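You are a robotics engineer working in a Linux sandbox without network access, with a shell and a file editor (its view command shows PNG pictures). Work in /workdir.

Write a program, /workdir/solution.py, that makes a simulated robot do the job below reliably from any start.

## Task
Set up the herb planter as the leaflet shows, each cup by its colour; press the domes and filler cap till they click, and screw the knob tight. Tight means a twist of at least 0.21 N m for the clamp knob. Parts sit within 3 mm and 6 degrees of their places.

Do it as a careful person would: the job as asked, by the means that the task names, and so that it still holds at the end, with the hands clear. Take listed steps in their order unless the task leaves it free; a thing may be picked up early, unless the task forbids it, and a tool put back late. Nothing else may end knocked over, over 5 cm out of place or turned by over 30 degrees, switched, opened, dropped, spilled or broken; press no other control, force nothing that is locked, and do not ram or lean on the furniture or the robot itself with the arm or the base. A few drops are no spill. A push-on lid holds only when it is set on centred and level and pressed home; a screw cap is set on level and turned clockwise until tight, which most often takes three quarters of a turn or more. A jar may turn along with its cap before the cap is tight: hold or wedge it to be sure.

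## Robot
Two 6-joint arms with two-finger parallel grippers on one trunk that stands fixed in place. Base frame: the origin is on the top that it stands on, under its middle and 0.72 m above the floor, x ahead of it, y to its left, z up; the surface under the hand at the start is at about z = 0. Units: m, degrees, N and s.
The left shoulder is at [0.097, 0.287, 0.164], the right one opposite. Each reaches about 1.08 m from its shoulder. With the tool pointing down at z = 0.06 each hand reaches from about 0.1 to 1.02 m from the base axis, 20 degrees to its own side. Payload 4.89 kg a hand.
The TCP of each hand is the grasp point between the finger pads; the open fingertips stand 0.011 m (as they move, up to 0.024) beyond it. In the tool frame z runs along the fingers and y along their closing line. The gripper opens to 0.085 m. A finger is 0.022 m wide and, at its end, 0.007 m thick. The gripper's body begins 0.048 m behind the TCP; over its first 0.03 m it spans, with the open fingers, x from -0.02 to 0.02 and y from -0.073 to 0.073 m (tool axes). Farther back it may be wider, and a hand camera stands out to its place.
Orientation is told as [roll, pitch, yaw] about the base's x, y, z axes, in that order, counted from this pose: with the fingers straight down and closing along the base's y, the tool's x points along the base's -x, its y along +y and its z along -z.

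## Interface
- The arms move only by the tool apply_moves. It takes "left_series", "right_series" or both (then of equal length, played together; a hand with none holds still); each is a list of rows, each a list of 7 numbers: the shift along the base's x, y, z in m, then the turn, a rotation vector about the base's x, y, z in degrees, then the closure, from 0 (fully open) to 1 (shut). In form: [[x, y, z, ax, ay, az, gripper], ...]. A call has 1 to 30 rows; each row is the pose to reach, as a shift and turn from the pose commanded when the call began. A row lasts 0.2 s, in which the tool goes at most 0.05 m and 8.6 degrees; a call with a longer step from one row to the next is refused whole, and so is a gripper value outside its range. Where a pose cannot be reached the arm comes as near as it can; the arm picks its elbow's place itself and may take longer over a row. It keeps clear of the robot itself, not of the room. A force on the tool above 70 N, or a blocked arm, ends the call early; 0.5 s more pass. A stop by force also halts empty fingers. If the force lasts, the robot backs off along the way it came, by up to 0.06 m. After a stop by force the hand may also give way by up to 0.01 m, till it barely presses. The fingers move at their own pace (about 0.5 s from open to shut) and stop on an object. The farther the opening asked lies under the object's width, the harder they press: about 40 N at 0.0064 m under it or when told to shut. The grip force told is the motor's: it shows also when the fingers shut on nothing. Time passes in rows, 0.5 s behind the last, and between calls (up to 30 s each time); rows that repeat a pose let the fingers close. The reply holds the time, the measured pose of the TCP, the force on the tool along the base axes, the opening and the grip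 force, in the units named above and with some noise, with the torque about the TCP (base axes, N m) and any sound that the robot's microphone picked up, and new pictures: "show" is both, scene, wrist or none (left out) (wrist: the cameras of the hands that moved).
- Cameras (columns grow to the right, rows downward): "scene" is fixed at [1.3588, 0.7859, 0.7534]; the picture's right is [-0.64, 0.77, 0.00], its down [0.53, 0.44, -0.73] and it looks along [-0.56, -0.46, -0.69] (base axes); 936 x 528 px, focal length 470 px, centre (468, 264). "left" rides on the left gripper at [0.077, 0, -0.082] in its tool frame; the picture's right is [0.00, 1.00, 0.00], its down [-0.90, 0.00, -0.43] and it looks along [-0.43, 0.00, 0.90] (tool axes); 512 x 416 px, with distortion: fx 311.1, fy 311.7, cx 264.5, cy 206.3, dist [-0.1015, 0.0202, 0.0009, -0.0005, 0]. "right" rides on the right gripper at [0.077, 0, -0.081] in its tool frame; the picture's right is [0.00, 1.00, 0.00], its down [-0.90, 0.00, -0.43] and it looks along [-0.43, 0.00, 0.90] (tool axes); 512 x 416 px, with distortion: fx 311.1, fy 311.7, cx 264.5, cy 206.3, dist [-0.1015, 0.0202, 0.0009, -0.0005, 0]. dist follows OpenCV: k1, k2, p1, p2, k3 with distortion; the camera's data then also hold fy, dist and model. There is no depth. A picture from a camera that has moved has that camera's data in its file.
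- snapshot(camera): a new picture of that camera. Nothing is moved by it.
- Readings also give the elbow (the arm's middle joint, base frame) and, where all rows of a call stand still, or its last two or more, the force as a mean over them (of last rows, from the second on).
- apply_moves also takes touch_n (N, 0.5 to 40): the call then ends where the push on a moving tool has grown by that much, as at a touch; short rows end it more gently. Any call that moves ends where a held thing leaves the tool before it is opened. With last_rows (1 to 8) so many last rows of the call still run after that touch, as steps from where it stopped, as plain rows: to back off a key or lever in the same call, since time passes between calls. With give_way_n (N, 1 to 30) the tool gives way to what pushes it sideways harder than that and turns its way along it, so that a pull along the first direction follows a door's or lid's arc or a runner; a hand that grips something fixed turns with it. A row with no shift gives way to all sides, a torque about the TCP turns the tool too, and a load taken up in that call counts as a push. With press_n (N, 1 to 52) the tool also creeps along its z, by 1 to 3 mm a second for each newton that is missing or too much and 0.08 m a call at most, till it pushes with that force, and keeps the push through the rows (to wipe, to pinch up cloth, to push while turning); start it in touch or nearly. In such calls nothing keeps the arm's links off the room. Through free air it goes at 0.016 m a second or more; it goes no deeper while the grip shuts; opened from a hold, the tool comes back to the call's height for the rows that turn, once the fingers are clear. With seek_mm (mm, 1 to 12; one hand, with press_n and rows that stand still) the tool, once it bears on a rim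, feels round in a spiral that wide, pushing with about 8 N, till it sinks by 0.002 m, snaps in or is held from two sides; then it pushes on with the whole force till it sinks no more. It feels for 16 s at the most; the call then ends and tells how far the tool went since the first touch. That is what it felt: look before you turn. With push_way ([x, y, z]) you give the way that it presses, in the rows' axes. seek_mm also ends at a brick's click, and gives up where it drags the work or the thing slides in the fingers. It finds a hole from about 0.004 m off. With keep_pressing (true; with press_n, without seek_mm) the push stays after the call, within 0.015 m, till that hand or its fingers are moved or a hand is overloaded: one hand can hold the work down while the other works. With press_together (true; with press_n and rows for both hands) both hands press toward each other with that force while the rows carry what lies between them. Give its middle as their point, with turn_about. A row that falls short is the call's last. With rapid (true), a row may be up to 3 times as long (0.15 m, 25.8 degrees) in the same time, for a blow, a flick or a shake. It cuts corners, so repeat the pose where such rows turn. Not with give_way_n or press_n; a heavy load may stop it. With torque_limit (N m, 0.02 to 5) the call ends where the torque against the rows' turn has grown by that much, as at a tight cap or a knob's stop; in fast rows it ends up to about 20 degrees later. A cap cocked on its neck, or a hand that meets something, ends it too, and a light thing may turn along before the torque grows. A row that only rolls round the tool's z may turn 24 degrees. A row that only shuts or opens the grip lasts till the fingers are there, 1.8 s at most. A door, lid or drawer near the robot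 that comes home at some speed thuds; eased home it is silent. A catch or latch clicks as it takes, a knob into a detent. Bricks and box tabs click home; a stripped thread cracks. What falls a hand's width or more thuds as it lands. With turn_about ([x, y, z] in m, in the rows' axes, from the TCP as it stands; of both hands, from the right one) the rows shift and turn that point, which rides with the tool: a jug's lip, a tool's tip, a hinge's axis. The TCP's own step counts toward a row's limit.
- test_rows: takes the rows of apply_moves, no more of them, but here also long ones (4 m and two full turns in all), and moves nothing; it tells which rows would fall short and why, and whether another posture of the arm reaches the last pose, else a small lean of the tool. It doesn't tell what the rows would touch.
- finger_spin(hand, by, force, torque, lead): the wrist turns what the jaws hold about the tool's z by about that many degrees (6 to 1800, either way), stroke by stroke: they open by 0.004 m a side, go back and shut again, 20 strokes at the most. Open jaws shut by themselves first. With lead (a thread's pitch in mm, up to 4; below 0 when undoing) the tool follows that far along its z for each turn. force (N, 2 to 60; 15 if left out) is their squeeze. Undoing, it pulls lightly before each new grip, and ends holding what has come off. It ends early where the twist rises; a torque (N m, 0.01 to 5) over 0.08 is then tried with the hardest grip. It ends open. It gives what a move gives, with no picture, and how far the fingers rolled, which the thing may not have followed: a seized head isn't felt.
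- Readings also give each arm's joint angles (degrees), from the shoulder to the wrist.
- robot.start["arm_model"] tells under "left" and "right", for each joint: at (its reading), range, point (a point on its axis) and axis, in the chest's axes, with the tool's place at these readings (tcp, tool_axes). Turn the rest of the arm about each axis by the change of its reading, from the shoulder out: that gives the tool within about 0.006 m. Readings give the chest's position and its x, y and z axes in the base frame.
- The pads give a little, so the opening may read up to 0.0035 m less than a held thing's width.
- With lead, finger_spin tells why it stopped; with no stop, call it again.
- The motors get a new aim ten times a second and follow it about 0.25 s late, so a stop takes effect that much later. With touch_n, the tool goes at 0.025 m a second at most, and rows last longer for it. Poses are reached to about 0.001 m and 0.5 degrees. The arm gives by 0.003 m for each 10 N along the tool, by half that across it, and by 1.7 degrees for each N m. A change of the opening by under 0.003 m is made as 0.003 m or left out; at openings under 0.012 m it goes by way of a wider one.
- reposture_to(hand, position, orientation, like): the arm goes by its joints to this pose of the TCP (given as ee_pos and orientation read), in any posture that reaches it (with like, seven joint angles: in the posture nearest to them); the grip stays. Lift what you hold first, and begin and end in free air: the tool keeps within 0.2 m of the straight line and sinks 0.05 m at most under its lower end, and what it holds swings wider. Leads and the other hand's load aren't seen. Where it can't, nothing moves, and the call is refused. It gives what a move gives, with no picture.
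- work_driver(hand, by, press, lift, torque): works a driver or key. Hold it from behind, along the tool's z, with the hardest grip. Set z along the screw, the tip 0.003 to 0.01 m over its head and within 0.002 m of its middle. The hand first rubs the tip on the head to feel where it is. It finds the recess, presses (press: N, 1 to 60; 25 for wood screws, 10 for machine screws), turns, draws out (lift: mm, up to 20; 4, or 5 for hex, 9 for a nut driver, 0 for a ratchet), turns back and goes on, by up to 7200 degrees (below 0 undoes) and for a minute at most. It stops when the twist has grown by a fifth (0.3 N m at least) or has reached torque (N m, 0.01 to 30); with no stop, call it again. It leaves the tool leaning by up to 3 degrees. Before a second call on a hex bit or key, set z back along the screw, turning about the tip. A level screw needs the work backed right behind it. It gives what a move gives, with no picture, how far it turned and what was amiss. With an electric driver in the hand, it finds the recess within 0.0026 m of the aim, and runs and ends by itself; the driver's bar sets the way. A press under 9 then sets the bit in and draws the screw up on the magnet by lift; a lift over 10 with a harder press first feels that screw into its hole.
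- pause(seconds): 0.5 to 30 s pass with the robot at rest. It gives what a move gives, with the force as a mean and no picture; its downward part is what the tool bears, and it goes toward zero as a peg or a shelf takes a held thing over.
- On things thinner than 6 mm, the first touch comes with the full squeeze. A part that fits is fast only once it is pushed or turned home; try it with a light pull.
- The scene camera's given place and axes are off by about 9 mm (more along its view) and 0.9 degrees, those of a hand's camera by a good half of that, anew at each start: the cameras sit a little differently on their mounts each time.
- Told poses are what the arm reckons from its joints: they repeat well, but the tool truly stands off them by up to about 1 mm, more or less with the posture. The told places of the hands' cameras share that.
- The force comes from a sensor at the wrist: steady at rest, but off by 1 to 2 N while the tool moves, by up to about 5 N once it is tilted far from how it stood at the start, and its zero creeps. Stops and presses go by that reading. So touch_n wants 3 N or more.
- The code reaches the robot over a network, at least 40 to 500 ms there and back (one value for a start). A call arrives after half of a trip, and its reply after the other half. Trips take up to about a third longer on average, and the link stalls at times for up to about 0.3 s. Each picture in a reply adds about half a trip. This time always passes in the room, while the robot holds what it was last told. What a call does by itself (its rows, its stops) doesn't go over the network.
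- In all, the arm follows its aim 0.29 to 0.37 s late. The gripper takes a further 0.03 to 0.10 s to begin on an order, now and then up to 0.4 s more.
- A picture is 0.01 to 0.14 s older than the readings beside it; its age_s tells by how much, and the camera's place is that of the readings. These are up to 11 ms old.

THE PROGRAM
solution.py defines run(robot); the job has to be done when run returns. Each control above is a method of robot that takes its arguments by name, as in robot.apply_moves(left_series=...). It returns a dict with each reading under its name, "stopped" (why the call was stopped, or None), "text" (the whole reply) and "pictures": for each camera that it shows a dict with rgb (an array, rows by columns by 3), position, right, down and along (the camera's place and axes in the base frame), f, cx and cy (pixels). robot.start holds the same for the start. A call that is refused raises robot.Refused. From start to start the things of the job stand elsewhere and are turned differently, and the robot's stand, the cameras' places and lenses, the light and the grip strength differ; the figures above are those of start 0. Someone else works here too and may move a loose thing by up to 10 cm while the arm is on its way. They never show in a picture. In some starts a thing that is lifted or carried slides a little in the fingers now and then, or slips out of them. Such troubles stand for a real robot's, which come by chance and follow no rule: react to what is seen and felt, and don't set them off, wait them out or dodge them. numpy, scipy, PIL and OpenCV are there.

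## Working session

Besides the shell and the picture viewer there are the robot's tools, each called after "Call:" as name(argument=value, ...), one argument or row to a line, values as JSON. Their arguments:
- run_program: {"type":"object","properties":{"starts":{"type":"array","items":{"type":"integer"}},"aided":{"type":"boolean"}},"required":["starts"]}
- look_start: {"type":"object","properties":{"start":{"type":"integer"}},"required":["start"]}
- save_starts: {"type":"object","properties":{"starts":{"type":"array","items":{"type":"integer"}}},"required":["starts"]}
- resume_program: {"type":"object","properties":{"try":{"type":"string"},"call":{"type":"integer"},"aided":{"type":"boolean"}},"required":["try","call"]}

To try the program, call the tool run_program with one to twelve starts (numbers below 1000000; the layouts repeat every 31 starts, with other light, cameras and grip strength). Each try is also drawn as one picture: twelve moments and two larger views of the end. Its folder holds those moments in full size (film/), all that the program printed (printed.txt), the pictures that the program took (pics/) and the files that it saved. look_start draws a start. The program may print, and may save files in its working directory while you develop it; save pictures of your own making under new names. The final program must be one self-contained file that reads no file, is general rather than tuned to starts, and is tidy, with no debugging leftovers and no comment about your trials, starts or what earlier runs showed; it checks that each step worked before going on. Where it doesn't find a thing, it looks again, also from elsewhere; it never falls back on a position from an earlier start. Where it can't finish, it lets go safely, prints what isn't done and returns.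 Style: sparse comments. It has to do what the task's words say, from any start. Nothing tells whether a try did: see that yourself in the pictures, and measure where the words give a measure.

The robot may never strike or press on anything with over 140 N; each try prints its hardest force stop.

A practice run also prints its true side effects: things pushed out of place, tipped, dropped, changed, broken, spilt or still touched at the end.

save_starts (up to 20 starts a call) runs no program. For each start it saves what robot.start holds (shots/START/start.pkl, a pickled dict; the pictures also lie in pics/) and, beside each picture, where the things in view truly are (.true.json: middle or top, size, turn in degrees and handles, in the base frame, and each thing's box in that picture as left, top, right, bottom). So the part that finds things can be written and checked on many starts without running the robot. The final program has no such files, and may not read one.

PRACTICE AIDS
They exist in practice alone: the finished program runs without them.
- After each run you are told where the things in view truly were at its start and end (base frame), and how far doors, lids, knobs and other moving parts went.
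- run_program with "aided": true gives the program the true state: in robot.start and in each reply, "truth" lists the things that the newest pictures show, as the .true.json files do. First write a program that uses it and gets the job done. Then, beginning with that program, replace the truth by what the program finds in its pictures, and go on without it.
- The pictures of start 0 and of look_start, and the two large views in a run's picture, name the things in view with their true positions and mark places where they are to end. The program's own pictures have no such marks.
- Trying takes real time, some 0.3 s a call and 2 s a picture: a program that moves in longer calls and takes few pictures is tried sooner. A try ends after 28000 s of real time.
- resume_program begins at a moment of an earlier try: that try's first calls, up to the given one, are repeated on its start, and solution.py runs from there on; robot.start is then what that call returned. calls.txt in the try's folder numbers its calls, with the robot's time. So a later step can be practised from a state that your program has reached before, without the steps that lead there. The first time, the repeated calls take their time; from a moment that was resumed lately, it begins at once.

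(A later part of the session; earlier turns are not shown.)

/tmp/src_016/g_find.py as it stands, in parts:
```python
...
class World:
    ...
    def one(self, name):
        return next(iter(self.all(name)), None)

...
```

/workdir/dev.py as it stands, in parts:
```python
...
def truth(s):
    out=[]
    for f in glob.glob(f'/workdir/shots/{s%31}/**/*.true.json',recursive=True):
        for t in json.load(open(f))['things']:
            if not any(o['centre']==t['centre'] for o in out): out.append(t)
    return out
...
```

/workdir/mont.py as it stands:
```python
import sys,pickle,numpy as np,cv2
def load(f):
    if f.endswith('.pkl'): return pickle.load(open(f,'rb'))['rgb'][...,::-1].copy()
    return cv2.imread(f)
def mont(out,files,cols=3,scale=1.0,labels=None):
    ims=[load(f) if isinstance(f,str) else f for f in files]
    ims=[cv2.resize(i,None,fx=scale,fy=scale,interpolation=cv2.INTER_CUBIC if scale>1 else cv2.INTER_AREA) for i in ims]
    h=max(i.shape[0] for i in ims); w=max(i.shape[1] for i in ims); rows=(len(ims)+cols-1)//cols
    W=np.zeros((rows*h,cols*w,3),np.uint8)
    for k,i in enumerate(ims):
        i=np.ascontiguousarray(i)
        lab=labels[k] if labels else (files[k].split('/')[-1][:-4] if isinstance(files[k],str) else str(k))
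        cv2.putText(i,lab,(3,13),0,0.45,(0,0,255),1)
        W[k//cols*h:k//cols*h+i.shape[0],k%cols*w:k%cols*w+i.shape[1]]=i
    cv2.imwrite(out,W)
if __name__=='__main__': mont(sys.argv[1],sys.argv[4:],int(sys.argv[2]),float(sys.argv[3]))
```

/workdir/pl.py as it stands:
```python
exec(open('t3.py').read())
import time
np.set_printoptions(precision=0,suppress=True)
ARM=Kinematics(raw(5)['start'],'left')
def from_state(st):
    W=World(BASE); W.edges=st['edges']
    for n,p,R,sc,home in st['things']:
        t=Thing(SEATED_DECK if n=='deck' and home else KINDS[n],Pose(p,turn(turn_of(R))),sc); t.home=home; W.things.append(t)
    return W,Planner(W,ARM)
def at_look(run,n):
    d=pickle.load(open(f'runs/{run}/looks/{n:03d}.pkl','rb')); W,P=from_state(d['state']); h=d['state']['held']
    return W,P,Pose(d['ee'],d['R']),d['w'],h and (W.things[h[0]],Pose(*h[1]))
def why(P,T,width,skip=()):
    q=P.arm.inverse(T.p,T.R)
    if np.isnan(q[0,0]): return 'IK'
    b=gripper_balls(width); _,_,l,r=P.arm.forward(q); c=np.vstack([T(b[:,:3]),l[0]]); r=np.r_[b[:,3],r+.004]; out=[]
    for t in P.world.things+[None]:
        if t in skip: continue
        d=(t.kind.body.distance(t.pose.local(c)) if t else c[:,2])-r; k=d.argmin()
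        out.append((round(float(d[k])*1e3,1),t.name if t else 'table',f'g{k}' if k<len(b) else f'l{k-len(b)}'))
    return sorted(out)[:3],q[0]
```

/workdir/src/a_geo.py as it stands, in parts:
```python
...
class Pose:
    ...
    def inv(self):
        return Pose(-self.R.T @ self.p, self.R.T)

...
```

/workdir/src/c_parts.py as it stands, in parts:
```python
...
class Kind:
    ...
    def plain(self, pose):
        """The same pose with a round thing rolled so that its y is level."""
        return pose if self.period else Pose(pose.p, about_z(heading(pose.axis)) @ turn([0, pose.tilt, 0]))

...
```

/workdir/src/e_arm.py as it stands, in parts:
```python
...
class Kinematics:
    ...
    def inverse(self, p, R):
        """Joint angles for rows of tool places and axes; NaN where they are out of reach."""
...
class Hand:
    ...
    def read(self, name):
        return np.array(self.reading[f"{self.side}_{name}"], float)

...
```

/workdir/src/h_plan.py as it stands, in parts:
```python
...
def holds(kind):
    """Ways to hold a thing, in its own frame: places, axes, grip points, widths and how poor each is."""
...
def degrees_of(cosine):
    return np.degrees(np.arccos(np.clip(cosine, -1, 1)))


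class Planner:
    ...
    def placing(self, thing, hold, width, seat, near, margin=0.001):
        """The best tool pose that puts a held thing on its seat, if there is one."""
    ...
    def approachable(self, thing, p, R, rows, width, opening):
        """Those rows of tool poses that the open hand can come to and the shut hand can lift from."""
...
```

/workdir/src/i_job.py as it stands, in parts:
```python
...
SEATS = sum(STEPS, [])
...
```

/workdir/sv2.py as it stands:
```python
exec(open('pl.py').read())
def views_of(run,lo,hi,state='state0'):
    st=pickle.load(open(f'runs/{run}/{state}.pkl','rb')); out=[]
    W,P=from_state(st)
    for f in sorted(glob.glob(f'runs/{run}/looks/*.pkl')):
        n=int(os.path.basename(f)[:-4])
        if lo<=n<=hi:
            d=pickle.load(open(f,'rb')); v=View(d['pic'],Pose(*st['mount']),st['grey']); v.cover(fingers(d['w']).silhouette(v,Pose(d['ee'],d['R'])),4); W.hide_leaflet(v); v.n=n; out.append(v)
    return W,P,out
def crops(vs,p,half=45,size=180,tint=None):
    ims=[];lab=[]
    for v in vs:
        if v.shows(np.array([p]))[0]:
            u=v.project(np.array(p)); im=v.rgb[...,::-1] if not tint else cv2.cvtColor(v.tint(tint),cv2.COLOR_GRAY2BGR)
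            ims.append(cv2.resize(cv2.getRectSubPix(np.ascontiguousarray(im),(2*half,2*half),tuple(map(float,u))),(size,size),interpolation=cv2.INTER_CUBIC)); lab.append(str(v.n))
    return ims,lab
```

```bash
cd /workdir && cat > v/t45.py <<'E'
exec(open('sv2.py').read())
W,P,T,w,h=at_look('017_start126',400)
thing=W.one('stick'); seat=SEATS[14]; near=P.arm.inverse(T.p,T.R)[0]
pose = thing.kind.plain(thing.pose); print(pose.p*1e3,pose.axis*100)
p, R, points, widths, cost = holds(thing.kind)
pitch = degrees_of(-R[:, 2, 2])
p, R = pose(p), pose.R @ R
tilt, roll = degrees_of(-R[:, 2, 2]), np.abs(90 - degrees_of(R[:, 2, 1]))
joints = P.arm.inverse(p, R)
k=np.flatnonzero((pitch<54)&(tilt<76)&(roll<10)&(widths>0.01))
print(len(k), np.isnan(joints[k,0]).sum())
for kk in k:
    if cost[kk]==0 or cost[kk]==5:
        tool=Pose(p[kk],R[kk])
        print(f'pitch {pitch[kk]:.0f} tilt {tilt[kk]:.0f} roll {roll[kk]:.0f} c {cost[kk]}', joints[kk], why(P,tool,widths[kk],[thing])[0] , [why(P,tool@Pose(-b*Z),widths[kk]+.016,[thing])[0][0] for b in (0,.025,.05,.08)], len(P.approachable(thing,p,R,np.array([kk]),widths[kk],widths[kk]+.016)[0]), P.placing(thing,tool.inv@pose,widths[kk],seat,near) is not None)
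E
python v/t45.py 2>&1 | cut -c1-260 | head -50
```

```text
[768. 329.   4.] [-100.    0.   10.]
216 78
pitch 52 tilt 32 roll 7 c 0.0 [nan nan nan nan nan nan] I ['I', 'I', 'I', 'I'] 0 True
pitch 45 tilt 40 roll 7 c 0.0 [ -2.  36. 121. 197.  94. 173.] [(-38.1, 'dome', 'l38'), (-32.4, 'pellet', 'l38'), (-20.5, 'purple', 'l38')] [(-38.1, 'dome', 'l38'), 'I', 'I', 'I'] 0 True
pitch 38 tilt 47 roll 7 c 0.0 [ -3.  40. 123. 210.  92. 172.] [(-51.2, 'dome', 'l37'), (-47.7, 'dome', 'l36'), (-43.7, 'tank', 'l38')] [(-51.2, 'dome', 'l37'), (-43.4, 'dome', 'l36'), (-25.4, 'dome', 'l36'), (-0.9, 'dome', 'l35')] 0 True
pitch 30 tilt 55 roll 7 c 0.0 [ -3.  45. 124. 224.  91. 171.] [(-56.1, 'blue', 'l36'), (-55.1, 'tank', 'l38'), (-51.9, 'deck', 'l35')] [(-56.1, 'blue', 'l36'), (-58.2, 'dome', 'l36'), (-41.3, 'dome', 'l36'), (-15.3, 'dome', 'l36')] 0 True
pitch 23 tilt 62 roll 7 c 0.0 [ -4.  51. 124. 237.  89. 171.] [(-61.5, 'dome', 'l40'), (-58.8, 'blue', 'l36'), (-55.4, 'tank', 'l38')] [(-61.5, 'dome', 'l40'), (-55.1, 'tank', 'l35'), (-57.3, 'tank', 'l36'), (-38.7, 'tank', 'l36')] 0 True
pitch 15 tilt 69 roll 7 c 0.0 [ -5.  56. 123. 248.  87. 171.] [(-74.4, 'table', 'l38'), (-67.0, 'dome', 'l41'), (-57.7, 'pellet', 'l41')] [(-74.4, 'table', 'l38'), (-65.6, 'table', 'l38'), (-61.0, 'dome', 'l44'), (-61.0, 'dome', 'l45')] 0 True
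pitch 53 tilt 32 roll 0 c 0.0 [nan nan nan nan nan nan] I ['I', 'I', 'I', 'I'] 0 True
pitch 45 tilt 39 roll 0 c 0.0 [nan nan nan nan nan nan] I ['I', 'I', 'I', 'I'] 0 True
pitch 38 tilt 47 roll 0 c 0.0 [nan nan nan nan nan nan] I ['I', 'I', 'I', 'I'] 0 True
pitch 30 tilt 54 roll 0 c 0.0 [nan nan nan nan nan nan] I ['I', 'I', 'I', 'I'] 0 True
pitch 23 tilt 62 roll 0 c 0.0 [nan nan nan nan nan nan] I ['I', 'I', 'I', 'I'] 0 True
pitch 15 tilt 69 roll 0 c 0.0 [nan nan nan nan nan nan] I ['I', 'I', 'I', 'I'] 0 True
pitch 52 tilt 32 roll 7 c 0.0 [nan nan nan nan nan nan] I ['I', 'I', 'I', 'I'] 0 True
pitch 45 tilt 40 roll 7 c 0.0 [nan nan nan nan nan nan] I ['I', 'I', 'I', 'I'] 0 True
pitch 38 tilt 47 roll 7 c 0.0 [nan nan nan nan nan nan] I ['I', 'I', 'I', 'I'] 0 True
pitch 30 tilt 55 roll 7 c 0.0 [nan nan nan nan nan nan] I ['I', 'I', 'I', 'I'] 0 True
pitch 23 tilt 62 roll 7 c 0.0 [nan nan nan nan nan nan] I ['I', 'I', 'I', 'I'] 0 True
pitch 15 tilt 69 roll 7 c 0.0 [nan nan nan nan nan nan] I ['I', 'I', 'I', 'I'] 0 True
pitch 15 tilt 69 roll 7 c 0.0 [ -5.  56. 123. 248.  87.  -9.] [(-74.4, 'table', 'l38'), (-67.0, 'dome', 'l41'), (-57.7, 'pellet', 'l41')] [(-74.4, 'table', 'l38'), (-65.6, 'table', 'l38'), (-61.0, 'dome', 'l44'), (-61.0, 'dome', 'l45')] 0 True
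pitch 23 tilt 62 roll 7 c 0.0 [ -4.  51. 124. 237.  89.  -9.] [(-61.5, 'dome', 'l40'), (-58.8, 'blue', 'l36'), (-55.4, 'tank', 'l38')] [(-61.5, 'dome', 'l40'), (-55.1, 'tank', 'l35'), (-57.3, 'tank', 'l36'), (-38.7, 'tank', 'l36')] 0 True
pitch 30 tilt 55 roll 7 c 0.0 [ -3.  45. 124. 224.  91.  -9.] [(-56.1, 'blue', 'l36'), (-55.1, 'tank', 'l38'), (-51.9, 'deck', 'l35')] [(-56.1, 'blue', 'l36'), (-58.2, 'dome', 'l36'), (-41.3, 'dome', 'l36'), (-18.6, 'tank', 'g55')] 0 True
pitch 38 tilt 47 roll 7 c 0.0 [ -3.  40. 123. 210.  92.  -8.] [(-51.2, 'dome', 'l37'), (-47.7, 'dome', 'l36'), (-43.7, 'tank', 'l38')] [(-51.2, 'dome', 'l37'), (-43.4, 'dome', 'l36'), (-27.6, 'tank', 'g55'), (-22.9, 'deck', 'g55')] 0 True
pitch 45 tilt 40 roll 7 c 0.0 [ -2.  36. 121. 197.  94.  -7.] [(-38.1, 'dome', 'l38'), (-32.4, 'pellet', 'l38'), (-20.5, 'purple', 'l38')] [(-38.1, 'dome', 'l38'), (-13.6, 'dome', 'l38'), (-19.5, 'tank', 'g55'), (-2.7, 'tank', 'g55')] 0 True
pitch 52 tilt 32 roll 7 c 0.0 [ -2.  33. 118. 183.  95.  -6.] [(-14.5, 'dome', 'l38'), (-1.3, 'table', 'g10'), (0.9, 'pellet', 'l38')] [(-14.5, 'dome', 'l38'), (-2.2, 'tank', 'g55'), (1.7, 'tank', 'g55'), (18.3, 'purple', 'g55')] 0 True
pitch 15 tilt 69 roll 0 c 0.0 [ -6.  56. 123. 248.  84.  -2.] [(-73.7, 'table', 'l38'), (-60.1, 'dome', 'l41'), (-57.2, 'tank', 'l35')] [(-73.7, 'table', 'l38'), (-64.8, 'table', 'l38'), (-55.9, 'table', 'l38'), (-54.1, 'dome', 'l45')] 0 True
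pitch 23 tilt 62 roll 0 c 0.0 [ -6.  50. 125. 237.  85.  -3.] [(-62.1, 'blue', 'l36'), (-57.9, 'dome', 'l40'), (-56.2, 'tank', 'l35')] [(-62.1, 'blue', 'l36'), (-57.9, 'tank', 'l37'), (-56.0, 'tank', 'l36'), (-40.4, 'tank', 'l36')] 0 True
pitch 30 tilt 54 roll 0 c 0.0 [ -6.  45. 125. 224.  85.  -3.] [(-57.6, 'blue', 'l36'), (-57.2, 'pellet', 'l36'), (-51.4, 'tank', 'l38')] [(-57.6, 'blue', 'l36'), (-63.0, 'dome', 'l36'), (-42.7, 'dome', 'l36'), (-16.0, 'tank', 'g55')] 0 True
pitch 38 tilt 47 roll 0 c 0.0 [ -5.  40. 124. 210.  86.  -4.] [(-54.0, 'dome', 'l36'), (-51.6, 'dome', 'l37'), (-43.8, 'pellet', 'l36')] [(-54.0, 'dome', 'l36'), (-43.2, 'dome', 'l36'), (-31.0, 'tank', 'g55'), (-22.5, 'deck', 'g55')] 0 True
pitch 45 tilt 39 roll 0 c 0.0 [ -5.  36. 122. 197.  87.  -4.] [(-38.3, 'dome', 'l38'), (-30.0, 'pellet', 'l38'), (-27.0, 'dome', 'l38')] [(-38.3, 'dome', 'l38'), (-15.9, 'dome', 'l38'), (-23.1, 'tank', 'g55'), (-2.1, 'tank', 'g55')] 0 True
pitch 53 tilt 32 roll 0 c 0.0 [ -5.  33. 118. 183.  87.  -4.] [(-12.9, 'dome', 'l38'), (0.2, 'table', 'g10'), (1.4, 'tank', 'g55')] [(-12.9, 'dome', 'l38'), (-7.8, 'tank', 'g55'), (-3.1, 'tank', 'g55'), (19.7, 'purple', 'g55')] 0 True
pitch 15 tilt 69 roll 7 c 0.0 [ -7.  56. 123. 249.  81.   5.] [(-74.2, 'table', 'l38'), (-51.9, 'dome', 'l41'), (-51.2, 'dome', 'l42')] [(-74.2, 'table', 'l38'), (-65.4, 'table', 'l38'), (-56.6, 'table', 'l38'), (-45.9, 'dome', 'l45')] 0 True
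pitch 23 tilt 62 roll 7 c 0.0 [ -8.  50. 125. 237.  80.   3.] [(-53.3, 'blue', 'l36'), (-50.0, 'tank', 'l35'), (-49.8, 'pellet', 'l36')] [(-53.3, 'blue', 'l36'), (-55.2, 'tank', 'l38'), (-55.0, 'tank', 'l39'), (-34.2, 'tank', 'l39')] 0 True
pitch 30 tilt 55 roll 7 c 0.0 [ -8.  45. 126. 224.  80.   2.] [(-56.7, 'blue', 'l36'), (-53.1, 'tank', 'l35'), (-51.3, 'deck', 'l36')] [(-56.7, 'blue', 'l36'), (-55.6, 'tank', 'l38'), (-46.0, 'tank', 'l38'), (-21.7, 'tank', 'l38')] 0 True
pitch 38 tilt 47 roll 7 c 0.0 [ -8.  40. 125. 211.  80.   0.] [(-51.6, 'dome', 'l38'), (-47.9, 'blue', 'l38'), (-42.5, 'pellet', 'l38')] [(-51.6, 'dome', 'l38'), (-48.3, 'dome', 'l38'), (-33.6, 'tank', 'g55'), (-22.9, 'deck', 'g55')] 0 True
pitch 45 tilt 40 roll 7 c 0.0 [ -8.  35. 123. 197.  80.  -1.] [(-39.9, 'dome', 'l38'), (-33.2, 'dome', 'l38'), (-30.7, 'pellet', 'l38')] [(-39.9, 'dome', 'l38'), (-26.0, 'dome', 'l38'), (-25.8, 'tank', 'g55'), (-2.2, 'tank', 'g55')] 0 True
pitch 53 tilt 32 roll 7 c 0.0 [ -8.  32. 119. 183.  80.  -2.] [(-10.3, 'dome', 'l38'), (-6.7, 'dome', 'l38'), (-2.4, 'tank', 'g55')] [(-10.3, 'dome', 'l38'), (-13.5, 'tank', 'g55'), (-5.5, 'tank', 'g55'), (19.8, 'tank', 'g55')] 0 True
pitch 52 tilt 32 roll 7 c 5.0 [nan nan nan nan nan nan] I ['I', 'I', 'I', 'I'] 0 True
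pitch 45 tilt 40 roll 7 c 5.0 [ -2.  36. 121. 197.  94. 173.] [(-35.7, 'dome', 'l38'), (-30.5, 'pellet', 'l38'), (-18.6, 'purple', 'l38')] [(-35.7, 'dome', 'l38'), 'I', 'I', 'I'] 0 True
pitch 38 tilt 47 roll 7 c 5.0 [ -3.  40. 124. 210.  92. 172.] [(-49.1, 'dome', 'l37'), (-48.4, 'dome', 'l36'), (-42.0, 'tank', 'l38')] [(-49.1, 'dome', 'l37'), (-41.8, 'dome', 'l36'), (-23.4, 'dome', 'l36'), (1.2, 'dome', 'l35')] 0 True
pitch 30 tilt 55 roll 7 c 5.0 [ -3.  45. 125. 224.  91. 171.] [(-57.5, 'blue', 'l36'), (-53.6, 'tank', 'l38'), (-50.8, 'pellet', 'l36')] [(-57.5, 'blue', 'l36'), (-56.8, 'dome', 'l36'), (-39.5, 'dome', 'l36'), (-13.3, 'blue', 'l36')] 0 True
pitch 23 tilt 62 roll 7 c 5.0 [ -4.  50. 124. 237.  89. 171.] [(-60.1, 'dome', 'l40'), (-59.2, 'blue', 'l36'), (-55.6, 'pellet', 'l36')] [(-60.1, 'dome', 'l40'), (-53.7, 'tank', 'l35'), (-57.0, 'tank', 'l36'), (-37.0, 'tank', 'l36')] 0 True
pitch 15 tilt 69 roll 7 c 5.0 [ -5.  56. 123. 248.  87. 171.] [(-73.5, 'table', 'l38'), (-65.0, 'dome', 'l41'), (-56.3, 'pellet', 'l41')] [(-73.5, 'table', 'l38'), (-64.7, 'table', 'l38'), (-59.0, 'dome', 'l44'), (-59.0, 'dome', 'l45')] 0 True
pitch 53 tilt 32 roll 0 c 5.0 [nan nan nan nan nan nan] I ['I', 'I', 'I', 'I'] 0 True
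pitch 45 tilt 39 roll 0 c 5.0 [nan nan nan nan nan nan] I ['I', 'I', 'I', 'I'] 0 True
pitch 38 tilt 47 roll 0 c 5.0 [nan nan nan nan nan nan] I ['I', 'I', 'I', 'I'] 0 True
pitch 30 tilt 54 roll 0 c 5.0 [nan nan nan nan nan nan] I ['I', 'I', 'I', 'I'] 0 True
pitch 23 tilt 62 roll 0 c 5.0 [nan nan nan nan nan nan] I ['I', 'I', 'I', 'I'] 0 True
pitch 15 tilt 69 roll 0 c 5.0 [nan nan nan nan nan nan] I ['I', 'I', 'I', 'I'] 0 True
```

```bash
cd /workdir && head -3 runs/017_start124/log.txt | cut -c1-250; grep -n -A70 "STEP 13" runs/017_start124/log.txt | cut -c1-190 | head -90; cat v/t40.py; cat sv2.py
```

```text
30 58s mount [4.9 1.2 0.2] [('dome', 0.32)] 23
30 58s ==== STEP 0 pump cpu 33
32 92s sight pump [ 0.   0.  -0.2] tilt 0 score 0.70
214:418 934s ==== STEP 13 dome cpu 77
215-448 999s track dome 0.33 [(array([-54.4, -51.7,   1.3]), 0, 0.3)]
216-448 999s sight dome [-2.7  1.4  0.5] tilt 1 score 0.33
217-450 1005s track dome 0.35 []
218-450 1005s sight dome [-2.  -2.  -0.3] tilt 1 score 0.35
219-453 1014s grip dome tilt 1 direct True w 38.9/42.8 [-0.2  0.4 -0.1] [-0.3  0.3  1.8] 0.1
220-453 1014s MISHAP advance Mishap the dome isn't gripped well
221-456 1020s track dome 0.40 [(array([-45.4, -46.9,   1. ]), 0, 0.28)]
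222-456 1020s sight dome [ 0.1 -0.2  1. ] tilt 0 score 0.40
223-458 1025s track dome 0.40 []
224-458 1025s MISHAP advance Mishap the dome is gone
225-465 1039s look_for dome [(array([0.7, 0.4, 0.1]), np.float64(0.5538177101549596))]
226-467 1046s track dome 0.36 []
227-467 1046s sight dome [2.2 0.9 0.7] tilt 1 score 0.36
228-467 1046s track deck 0.45 [(array([ 9.7, -8.2, -0. ]), 0, 0.47)]
229-469 1052s track dome 0.40 []
230-469 1052s sight dome [ 1.1  0.1 -0.7] tilt 0 score 0.40
231-472 1061s grip dome tilt 0 direct True w 38.9/42.8 [ 0.8  0.1 -0. ] [-0.1  0.3  1.6] 0.0
232-472 1061s MISHAP advance Mishap the dome isn't gripped well
233-475 1066s track dome 0.47 []
234-475 1066s sight dome [ 1.1 -0.4 -0. ] tilt 0 score 0.47
235-475 1066s track deck 0.45 [(array([ 9.3, -9.1, -0. ]), 0, 0.46)]
236-477 1072s track dome 0.44 [(array([-67.3, -62.3,   0. ]), 0, 0.29)]
237-477 1072s sight dome [-0.1  0.2 -0. ] tilt 0 score 0.44
238-480 1083s grip dome tilt 0 direct True w 39.2/42.8 [0.4 0.2 0.5] [-0.2  0.6  1.7] 0.1
239-480 1083s MISHAP advance Mishap the dome isn't gripped well
240-483 1088s sight dome [ 1.  -0.7  0. ] tilt 0 score 0.53
241-483 1088s track deck 0.43 [(array([-35.1,  31.3,  -0. ]), 0, 0.34)]
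242-485 1093s track dome 0.46 [(array([-11.6,  -2.6,   5.4]), 136, 0.46)]
243-485 1093s sight dome [-0.5 -0.  -0. ] tilt 0 score 0.46
244-488 1103s grip dome tilt 0 direct True w 38.3/42.8 [0.  0.2 0.3] [-0.1  0.3  1.5] 0.1
245-488 1103s MISHAP advance Mishap the dome isn't gripped well
246-491 1109s track dome 0.47 [(array([ -97.9, -104.6,    5.3]), 19, 0.28)]
247-491 1109s sight dome [ 0.9 -0.4  0. ] tilt 0 score 0.47
248-493 1114s track dome 0.45 [(array([-67.2, -59.8,  -0. ]), 0, 0.27)]
249-493 1114s sight dome [-0.8  0.  -0. ] tilt 0 score 0.45
250-496 1124s grip dome tilt 0 direct True w 39.2/42.8 [ 0.2  0.3 -0.2] [0.  0.6 1.7] 0.0
251-496 1124s MISHAP advance Mishap the dome isn't gripped well
252-499 1130s track dome 0.44 [(array([ -97.6, -105.2,    5.2]), 20, 0.3)]
253-499 1130s sight dome [1.2 0.  0. ] tilt 0 score 0.44
254-499 1130s track deck 0.42 [(array([-34.8,  31.2,  -0. ]), 0, 0.32)]
255-501 1136s track dome 0.44 []
256-501 1136s sight dome [-1.6 -0.9 -0.6] tilt 2 score 0.44
257-504 1146s grip dome tilt 2 direct True w 38.3/42.8 [-0.2 -0.   0.4] [-0.3  0.5  1.9] 0.0
258-504 1146s MISHAP advance Mishap the dome isn't gripped well
259-507 1152s track dome 0.47 [(array([-108.3, -116. ,    4.5]), 90, 0.26)]
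260-507 1152s sight dome [0.6 0.1 0.6] tilt 0 score 0.47
261-509 1158s track dome 0.45 [(array([-66.4, -60. ,  -0.7]), 0, 0.35)]
262-509 1158s sight dome [ 0.1 -0.4  0. ] tilt 0 score 0.45
263-512 1168s grip dome tilt 0 direct True w 39.2/42.8 [ 0.1 -0.3  0.2] [-0.2  0.5  1.8] 0.0
264-512 1168s MISHAP advance Mishap the dome isn't gripped well
265-515 1173s track dome 0.44 [(array([ -97.6, -104.3,    5.1]), 20, 0.31)]
266-515 1173s sight dome [ 0.3  0.4 -0. ] tilt 0 score 0.44
267-515 1173s track deck 0.37 [(array([ 9.6, -9.3, -0. ]), 0, 0.47)]
268-517 1179s track dome 0.38 [(array([-67.8,  45. ,  -0. ]), 0, 0.72)]
269-517 1179s sight dome [-67.8  45.   -0. ] tilt 0 score 0.72
270-519 1186s sight dome [ 0.1 -1.   0. ] tilt 0 score 0.69
271-522 1194s grip dome tilt 0 direct True w 43.6/42.8 [-0.1 -0.4 -0.1] [-0.2  0.1  1.8] 19.3
272-525 1200s hold dome [-0.1  0.  -0. ] -0.0 0.26 [3.6 0.3 1.3] 1.9 0.41
273-525 1200s hold search dome [7.2 0.3 0.4] 17.1 0.43
274-525 1200s anchor deck [-0.2  0.1  0. ] -0.01 0.16
275-525 1200s anchor tank [-0.1  0.   0. ] -0.08 0.14
276-525 1200s host purple [-0.  0.  0.] 0.00 0.06
277-528 1208s hold dome [ 0.1 -0.   0. ] 0.0 0.32 [ 0.8  0.  -0.3] 1.0 0.38
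278-528 1208s hold search dome [-4.  -0.1 -8.4] -18.8 0.40
279-530 1213s hold dome [-0.1 -0.1 -0.1] 0.0 0.42 [ 0.1 -0.1 -0.2] 0.6 0.42
280-530 1213s hold search dome [ 0.1 -0.1 -0.2] 0.6 0.42
281-530 1213s track deck 0.27 [(array([-64.9, -65.1,   0. ]), 0, 0.78)]
282-530 1213s MISHAP advance Mishap the planter isn't where it was
283-531 1217s resting [5]
284-533 1222s hold dome [-0.1  0.  -0.1] -0.0 0.41 [-0.3  0.   0.1] 0.2 0.42
--
288:537 1231s ==== STEP 13 dome cpu 132
289-539 1234s track dome 0.07 [(array([ 30.6, -12.8, -18.9]), 0, 0.6)]
290-539 1234s sight dome [ 30.6 -12.8 -18.9] tilt 0 score 0.60
291-541 1238s sight dome [-0.3  0.1  0. ] tilt 0 score 0.54
292-544 1247s grip dome tilt 0 direct True w 41.6/42.8 [ 0.7 -0.1  0.6] [-0.2  0.2  1.6] 9.5
293-547 1254s hold dome [-0.1  0.  -0.1] -0.0 0.16 [-0.5 -0.  -0.3] 0.1 0.17
294-547 1254s hold search dome [  2.5   0.  -10.7] 18.8 0.45
295-547 1254s anchor deck [ 0.  -0.   0.1] -0.01 0.79
296-547 1254s host purple [ 0.4  0.2 -0. ] -0.00 0.68
297-550 1258s hold dome [-0. -0. -0.] 0.0 0.21 [-0.  -0.1 -0.1] 0.3 0.20
298-550 1258s hold search dome [  2.8  -0.1 -11. ] 19.2 0.47
299-550 1258s anchor deck [ 0.1 -0.   0.2] 0.04 0.74
300-550 1258s host purple [ 0.1  0.1 -0. ] 0.00 0.70
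301-550 1258s MISHAP advance Mishap the dome has slid in the fingers
302-551 1262s resting [5]
303-553 1266s hold dome [-0.1 -0.  -0.1] 0.0 0.29 [-0.9 -0.1  0.3] 0.3 0.38
304-553 1266s hold search dome [ -2.9   0.3 -18.5] 102.3 0.48
305-553 1266s MISHAP advance Mishap the dome has swung in the fingers
import sys; exec(open('pl.py').read())
def note(*a): pass
for s in map(int,sys.argv[1:]):
    W=world(s); P=Planner(W,ARM); out=[]; t0=time.time()
    for seat in SEATS:
        loose=[t for t in W.all(seat.part) if not t.home]
        if not loose: out.append(seat.part+':missing'); continue
        if seat.part=='post':
            out.append('handy:'+''.join('KL'[i] if P.handy(x) else '-' for i,x in enumerate(SEATS[:-3:-1])))
            k=W.one('knob'); 
            if k and not P.can_do(k,SEATS[-1]): out.append('knob barred early')
        t=min(loose,key=lambda t:spread(t.middle,W.base))
        if seat.part!='knob' and not P.can_do(t,seat):
            L=W.one('leaflet'); keep=L.pose; L.pose=keep.shifted(Z); ok=P.can_do(t,seat); L.pose=keep
            out.append(f'{seat.part}>{seat.host}:'+('leaflet' if ok else 'NOWAY'))
        t.pose=P.goal(seat); t.home=True
        if t.name=='deck': t.kind=SEATED_DECK
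    print(s,out,f'{time.time()-t0:.0f}s',flush=True)
exec(open('pl.py').read())
def views_of(run,lo,hi,state='state0'):
    st=pickle.load(open(f'runs/{run}/{state}.pkl','rb')); out=[]
    W,P=from_state(st)
    for f in sorted(glob.glob(f'runs/{run}/looks/*.pkl')):
        n=int(os.path.basename(f)[:-4])
        if lo<=n<=hi:
            d=pickle.load(open(f,'rb')); v=View(d['pic'],Pose(*st['mount']),st['grey']); v.cover(fingers(d['w']).silhouette(v,Pose(d['ee'],d['R'])),4); W.hide_leaflet(v); v.n=n; out.append(v)
    return W,P,out
def crops(vs,p,half=45,size=180,tint=None):
    ims=[];lab=[]
    for v in vs:
        if v.shows(np.array([p]))[0]:
            u=v.project(np.array(p)); im=v.rgb[...,::-1] if not tint else cv2.cvtColor(v.tint(tint),cv2.COLOR_GRAY2BGR)
            ims.append(cv2.resize(cv2.getRectSubPix(np.ascontiguousarray(im),(2*half,2*half),tuple(map(float,u))),(size,size),interpolation=cv2.INTER_CUBIC)); lab.append(str(v.n))
    return ims,lab
```

```bash
cd /workdir && ls shots | tr '\n' ' '; python - <<'E'
import json,glob
for s in (0,5,8,6,18):
    for f in glob.glob(f'shots/{s}/pics/*scene*.true.json')+glob.glob(f'shots/{s}/*scene*.true.json'):
        d=json.load(open(f)); d=d if isinstance(d,list) else d.get('things',d)
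        for t in d:
            if 'leaflet' in json.dumps(t): print(s,t)
E
cat v/t44.py; grep -h "leaflet\|make_way" runs/017_start129/log.txt | cut -c1-170; grep -h " mount" runs/017*/log.txt runs/016*/log.txt | cut -c1-150
```

```text
0 1 10 11 12 13 14 15 16 17 18 19 2 20 21 22 23 24 25 26 27 28 29 3 30 4 5 6 7 8 9 exec(open('sv2.py').read()); exec(open('lk.py').read().split("if __name__")[0].split('\n',1)[1])
np.set_printoptions(precision=1)
ims=[]
for run,ns in (('017_start129',(661,663)),('017_start129',(675,677)),('017_start129',(52,54)),('017_start124',(46,48))):
    L=[load_look(run,min(looks(run),key=lambda k:abs(k-n))) for n in ns]; vs=[l[0] for l in L]; W=L[-1][1]; t=W.one('leaflet'); t0=time.time(); res=[]
    for dy in (0,.04,-.04):
        for yaw in (0,10,-10):
            st=t.pose@Pose([0,dy,0],about_z(yaw))
            p,e=fit(vs,LEAFLET,st,[20,20,.4,0,0,8],(40,28,20,14,9,6,4,3,2),'white')
            res.append((e,contrast(vs,t.kind,p,[]),p))
    res.sort(key=lambda r:-r[0]); print(run,ns,f'{time.time()-t0:.1f}s',[(round(e,2),round(c,2),(t.pose.local(p.p)*1e3)[:2],round(wrap(p.yaw-t.pose.yaw),1)) for e,c,p in res[:4]])
    ims+=[draw(v,[(LEAFLET,res[0][2])],zoom=.7,crop=False) for v in vs]
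mont('v/m.png',ims,4,1,['']*8)
33 80s make_way ['knob', 'pump'] 0 None
36 90s make_way ['pump'] 0 None
39 100s make_way ['pump'] 1 [28.3 28.3 -0. ]
43 112s track leaflet 0.40 [(array([-3.7,  4.6, -0. ]), 0, 0.44)]
43 112s leaflet True [-0.   3.6 -0. ] 1.2317698434221924 0.40007295419333383
46 122s leaflet grip 0.0032 [-1.8 -0.8  0.8] [-0.3 -0.3 -0.1]
47 124s leaflet carried 0.0032 [-0.9 -0.3 -3.6] [-0.1  0.1  0.1]
54 133s track leaflet 0.29 [(array([17.2, 18.9, -0. ]), 0, 0.42)]
54 133s leaflet True [14.8 16.6 -0. ] -2.0343589963143813 0.41567091070679296
663 1360s track leaflet 0.21 [(array([ 66.2, 121.4,   0. ]), 0, 0.32)]
663 1360s leaflet False [0. 0. 0.] 0.0 0.41567091070679296
665 1366s MISHAP restore_leaflet Mishap the leaflet isn't where it was seen
670 1372s track leaflet 0.16 [(array([-40.6,  -0.3,  -0. ]), 0, 0.34)]
670 1372s leaflet False [0. 0. 0.] 0.0 0.41567091070679296
672 1378s MISHAP restore_leaflet Mishap the leaflet isn't where it was seen
677 1385s track leaflet 0.17 []
677 1385s leaflet False [0. 0. 0.] 0.0 0.41567091070679296
679 1390s MISHAP restore_leaflet Mishap the leaflet isn't where it was seen
30 58s mount [4.9 1.2 0.2] [('dome', 0.32)] 23
30 46s mount [-0.3  1.7 -0.1] [] 23
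30 51s mount [-0.4 -0.7  0.2] [] 23
30 47s mount [0.8 4.2 3.4] [] 23
30 49s mount [ 7.1 -0.4 -2.5] [] 23
30 45s mount [ 3.  -1.4 -5.5] [] 23
30 49s mount [-1.9 -2.7  4.1] [] 23
30 46s mount [ 0.7 -1.4  0.7] [] 23
30 45s mount [ 1.5 -0.9  4. ] [] 23
30 56s mount [0.5 1.3 3.3] [] 23
30 53s mount [ 3.1  6.6 -7.8] [] 23
30 51s mount [-2.4 -1.5  3.6] [] 23
30 47s mount [ 8.9  3.9 -4.3] [] 23
30 49s mount [ 3.5  1.2 -0.2] [] 23
30 52s mount [2.8 4.  0.8] [('pump', 0.38)] 23
30 55s mount [ 1.5 -4.8 15.4] [] 23
30 54s mount [ 2.2  3.2 -1.2] [('lamp', 0.45), ('pump', 0.47)] 23
30 50s mount [ 8.4 -4.1  6. ] [] 23
30 47s mount [-6.6  3.4  2.1] [] 23
30 49s mount [ 3.4 -4.6  2.8] [] 23
30 49s mount [ 5.   2.6 -4. ] [('pump', 0.33)] 23
30 46s mount [ 3.8  7.  -5.2] [] 23
30 52s mount [ 2.  -2.6 -6.3] [] 23
30 50s mount [-1.3 -3.3  8.1] [] 23
```

```bash
cd /workdir && ls shots/5 shots/5/pics; python - <<'E'
import json,glob
f=glob.glob('shots/5/**/*scene*.true.json',recursive=True)[0]
d=json.load(open(f)); print(type(d)); 
for t in (d if isinstance(d,list) else d[list(d)[0]]): print(str(t)[:200])
E
cat dev.py | head -80; python v/t44.py
```

```text
shots/5:
pics
start.pkl

shots/5/pics:
000_left.json
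000_left.png
000_left.true.json
000_right.json
000_right.png
000_right.true.json
000_scene.json
000_scene.png
000_scene.true.json
<class 'dict'>
import glob,pickle,json,sys,os
for f in sorted(glob.glob('/workdir/src/*.py')): exec(compile(open(f).read(),f,'exec'))
def note(*a): print(*a)
from mont import mont,load
np.set_printoptions(precision=4,suppress=True,linewidth=160)
def rough_mask(v):
    m=np.ones(v.clear.shape,np.uint8)
    cv2.fillPoly(m,[np.array([[0,416],[0,385],[50,362],[100,295],[135,272],[150,310],[85,416]]),np.array([[512,416],[512,385],[460,345],[405,275],[375,275],[365,310],[430,416]])],0)
    m[:2]=0;m[-2:]=0;m[:,:2]=0;m[:,-2:]=0
    v.clear=m; return v
def V(f,mount=None): return rough_mask(View(pickle.load(open(f,'rb')),mount))
def draw(v,items,zoom=3,crop=True,pad=12,size=None):
    im=v.rgb[...,::-1].astype(np.uint8); uvs=[]
    for shape,pose in items:
        i,o=shape.visible(pose.local(v.pose.p)); uvs.append((v.project(pose(shape.points[i])),o))
    al=np.vstack([u for u,o in uvs]) if uvs else None
    if crop:
        lo=np.clip(al.min(0)-pad,0,np.array(im.shape[1::-1])-20).astype(int); hi=np.clip(al.max(0)+pad,lo+20,im.shape[1::-1]).astype(int)
    else: lo=np.zeros(2,int); hi=np.array(im.shape[1::-1])
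    if size: zoom=size/max(hi-lo)
    im=cv2.resize(im[lo[1]:hi[1],lo[0]:hi[0]],None,fx=zoom,fy=zoom,interpolation=cv2.INTER_CUBIC)
    for uv,o in uvs:
        for p,q in zip((uv-lo+.5)*zoom-.5,o): cv2.circle(im,(int(p[0]*16),int(p[1]*16)),12,(255,255,0) if q else (255,0,255),-1,cv2.LINE_AA,4)
    return im
def ortho(v,pose,z,xr,yr,res=.25):
    xs=np.arange(xr[0],xr[1],res); ys=np.arange(yr[1],yr[0],-res)
    P=np.stack([*np.meshgrid(xs,ys),np.full((len(ys),len(xs)),z)],-1)*MM
    im=sample(v.rgb,v.project(pose(P)))[...,::-1].clip(0,255).astype(np.uint8).copy()
    for x in range(int(np.ceil(xr[0]/10))*10,int(xr[1]),10):
        u=int((x-xr[0])/res); cv2.line(im,(u,0),(u,6),(0,255,255)); 
        if x%20==0: cv2.putText(im,str(x),(u-10,28),0,.4,(0,255,255))
    for y in range(int(np.ceil(yr[0]/10))*10,int(yr[1]),10):
        u=int((yr[1]-y)/res); cv2.line(im,(0,u),(6,u),(0,255,255)); cv2.putText(im,str(y),(8,u+4),0,.4,(0,255,255))
    return im
def fit_dims(groups,make,dims,free,reaches=(6,4,3,2,2,2),step=2.,slack_d=3,verbose=True):
    """groups: [views,pose,slack]"""
    from scipy.optimize import least_squares
    dims=dict(dims); orig=Shape.counts
    for reach in reaches:
        Shape.counts=staticmethod(orig); keep={}
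        def rec(l): keep[len(l)]=orig(l); return keep[len(l)]
        Shape.counts=staticmethod(rec); sh=make(dims); 
        Shape.counts=staticmethod(lambda l:keep[len(l)])
        ms=[[(v,match_edges(v,sh,g[1],reach)) for v in g[0]] for g in groups]
        n=len(free); cache={}
        def mk(x):
            k=tuple(x[:n])
            if k not in cache: cache[k]=make({**dims,**{f:dims[f]+x[i]*1000 for i,f in enumerate(free)}})
            return cache[k]
        def ps(x,j): return Pose(groups[j][1].p).nudged(x[n+6*j:n+6*j+6])@Pose(R=groups[j][1].R)
        def misses(x):
            s=mk(x); return np.concatenate([edge_misses(v,s,ps(x,j),m) for j,mm in enumerate(ms) for v,m in mm if m])
        w=np.concatenate([m[3] for mm in ms for v,m in mm if m])
        sl=np.r_[np.full(n,slack_d*MM),np.concatenate([np.r_[np.array(g[2][:3])*MM,np.radians(g[2][3:])]+1e-7 for g in groups])]
        x=solve(misses,w,sl,np.zeros(len(sl)),.45*reach); r=misses(x)
        for j,g in enumerate(groups): g[1]=ps(x,j)
        for i,f in enumerate(free): dims[f]+=x[i]*1000
    Shape.counts=staticmethod(orig)
    if verbose:
        print({k:round(float(v),2) for k,v in dims.items()},'med',np.median(np.abs(r[w>0])).round(2),'found',(w>0).mean().round(2))
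        for g in groups: print('   ',g[1].p,round(g[1].yaw,2),round(g[1].tilt,2))
    return dims
STARTS=list(range(32))+[34,42]
def raw(s): return pickle.load(open(glob.glob(f'/workdir/runs/0[01][089]_start{s}/survey.pkl')[0],'rb'))
def truth(s):
    out=[]
    for f in glob.glob(f'/workdir/shots/{s%31}/**/*.true.json',recursive=True):
        for t in json.load(open(f))['things']:
            if not any(o['centre']==t['centre'] for o in out): out.append(t)
    return out
def old_mask(v):
    m=np.ones(v.clear.shape,np.uint8)
    cv2.fillPoly(m,[np.array([[0,416],[0,290],[50,290],[120,235],[165,235],[175,290],[135,385],[380,385],[350,290],[355,235],[400,235],[470,300],[512,300],[512,416]])],0)
    m[:2]=0;m[-2:]=0;m[:,:2]=0;m[:,-2:]=0
    v.clear=m; return v
def survey(s):
    d=raw(s); m=Pose(*pickle.load(open('/workdir/mounts.pkl','rb'))[s]); vs=[]
    for p in d['pics']:
        v=View(p,m); v.cover(fingers(p['w']).silhouette(v,Pose(p['ee'],p['R'])),4); vs.append(v)
    g=table_grey(vs)
017_start129 (661, 663) 0.8s [(np.float64(0.39), np.float64(0.48), array([16.1, 27.7]), np.float64(7.1)), (np.float64(0.39), np.float64(0.47), array([15.2, 27.5]), np.float64(7.1)), (np.float64(0.39), np.float64(0.47), array([15.4, 27.6]), np.float64(7.1)), (np.float64(0.3), np.float64(0.57), array([10.9, 25.2]), np.float64(5.7))]
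017_start129 (675, 677) 0.7s [(np.float64(0.49), np.float64(0.32), array([15.1, 20.3]), np.float64(7.4)), (np.float64(0.44), np.float64(0.33), array([15.3, 21.2]), np.float64(6.9)), (np.float64(0.43), np.float64(0.37), array([15.8, 31.9]), np.float64(7.2)), (np.float64(0.42), np.float64(0.37), array([15.9, 31.9]), np.float64(7.2))]
017_start129 (52, 54) 0.7s [(np.float64(0.37), np.float64(0.51), array([23.9, -1.9]), np.float64(-1.4)), (np.float64(0.32), np.float64(0.51), array([23. ,  3.4]), np.float64(-1.5)), (np.float64(0.31), np.float64(0.56), array([22.2,  1.2]), np.float64(-2.0)), (np.float64(0.31), np.float64(0.56), array([22.2,  1.1]), np.float64(-2.1))]
017_start124 (46, 48) 0.6s [(np.float64(0.4), np.float64(0.58), array([-0.6, -4.3]), np.float64(0.3)), (np.float64(0.39), np.float64(0.54), array([ 1.9, -3. ]), np.float64(1.4)), (np.float64(0.39), np.float64(0.54), array([ 2.1, -2.7]), np.float64(1.4)), (np.float64(0.39), np.float64(0.54), array([ 2.1, -2.6]), np.float64(1.4))]Traceback (most recent call last):
  File "<stdin>", line 4, in <module>
TypeError: 'float' object is not iterable
```

View /workdir/v/m.png

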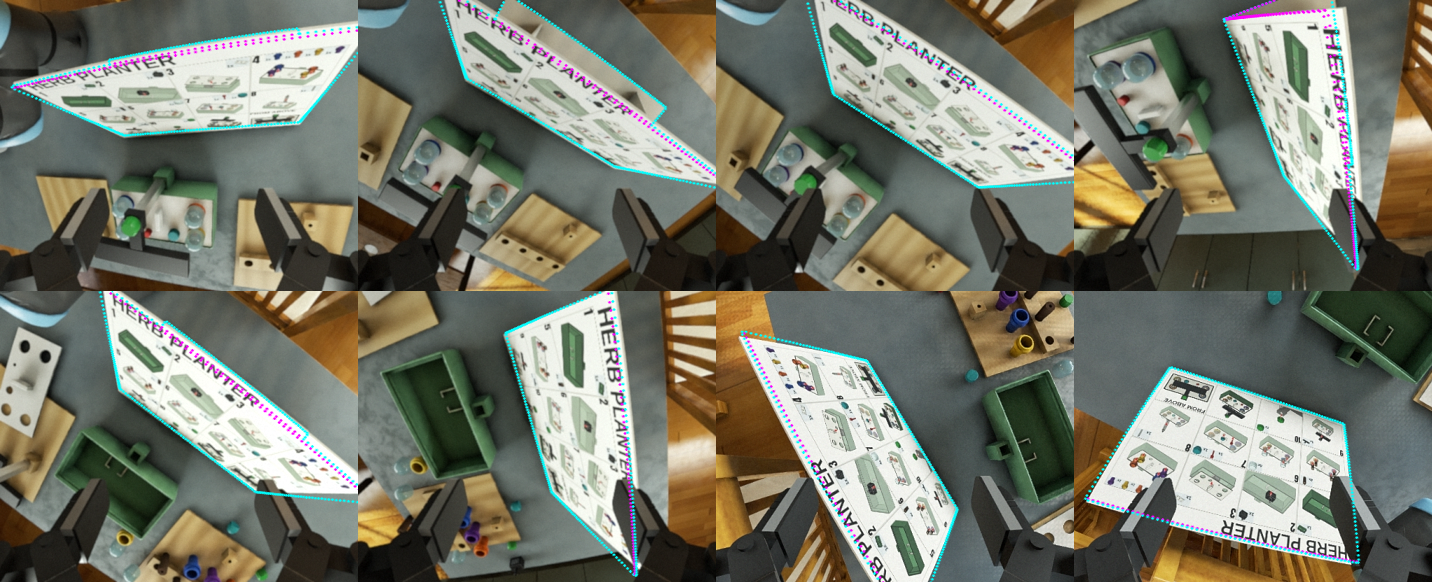

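```bash
cd /workdir && python - <<'E'
exec(open('dev.py').read())
for s in (0,5,8):
    print(s,sorted({t['name'] for t in truth(s)}))
    for t in truth(s):
        if 'leaf' in t['name'] or 'card' in t['name']: print(t)
E
cat lk.py | head -30; grep -l "leaflet grip" runs/*/log.txt
```

```text
0 ['blue pod cup', 'clear dome', 'grow lamp', 'lamp post', 'level stick', 'orange pod cup', 'planter deck', 'planter tank', 'purple pod cup', 'seed pellet', 'water pump', 'yellow pod cup']
5 ['blue pod cup', 'clear dome', 'grow lamp', 'lamp post', 'level stick', 'orange pod cup', 'planter deck', 'planter tank', 'purple pod cup', 'seed pellet', 'water pump', 'yellow pod cup']
8 ['blue pod cup', 'clear dome', 'grow lamp', 'lamp post', 'level stick', 'orange pod cup', 'planter deck', 'planter tank', 'purple pod cup', 'seed pellet', 'water pump', 'yellow pod cup']
exec(open('dev.py').read())
def load_look(run,n):
    d=pickle.load(open(f'runs/{run}/looks/{n:03d}.pkl','rb')); s=d['state']
    v=View(d['pic'],Pose(*s['mount']),s['grey']); T=Pose(d['ee'],d['R']); v.cover(fingers(d['w']).silhouette(v,T),4)
    W=World(np.array([.06,.42,.164])); W.edges=s['edges']
    for nm,p,R,sc,home in s['things']:
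        t=Thing(SEATED_DECK if nm=='deck' and home else KINDS[nm],Pose(p,R),sc); t.home=home; W.things.append(t)
    held=None
    if s['held']: held=(W.things[s['held'][0]],Pose(*s['held'][1])); held[0].pose=T@held[1]
    return v,W,T,held
def looks(run): return sorted(int(os.path.basename(f)[:-4]) for f in glob.glob(f'runs/{run}/looks/*.pkl'))
if __name__=='__main__':
    ims=[];lab=[]; zoom=float(sys.argv[1]); cols=int(sys.argv[2])
    for a in sys.argv[3:]:
        run,ns,*names=a.split(':')
        for n in ns.split(','):
            n=min(looks(run),key=lambda k:abs(k-int(n))); v,W,T,held=load_look(run,n)
            items=[(t.shape,t.pose) for t in W.things if (t.name in names[0].split(',') if names else True) and v.shows(t.pose(t.shape.outline)).mean()>.05]
            ims.append(draw(v,items,zoom=zoom,crop=False)); lab.append(f'{run[-7:]} {n}')
    mont('v/m.png',ims,cols,1,lab)
runs/012_start0/log.txt
runs/013_start0/log.txt
runs/017_start124/log.txt
runs/017_start129/log.txt
runs/017_start132/log.txt
```

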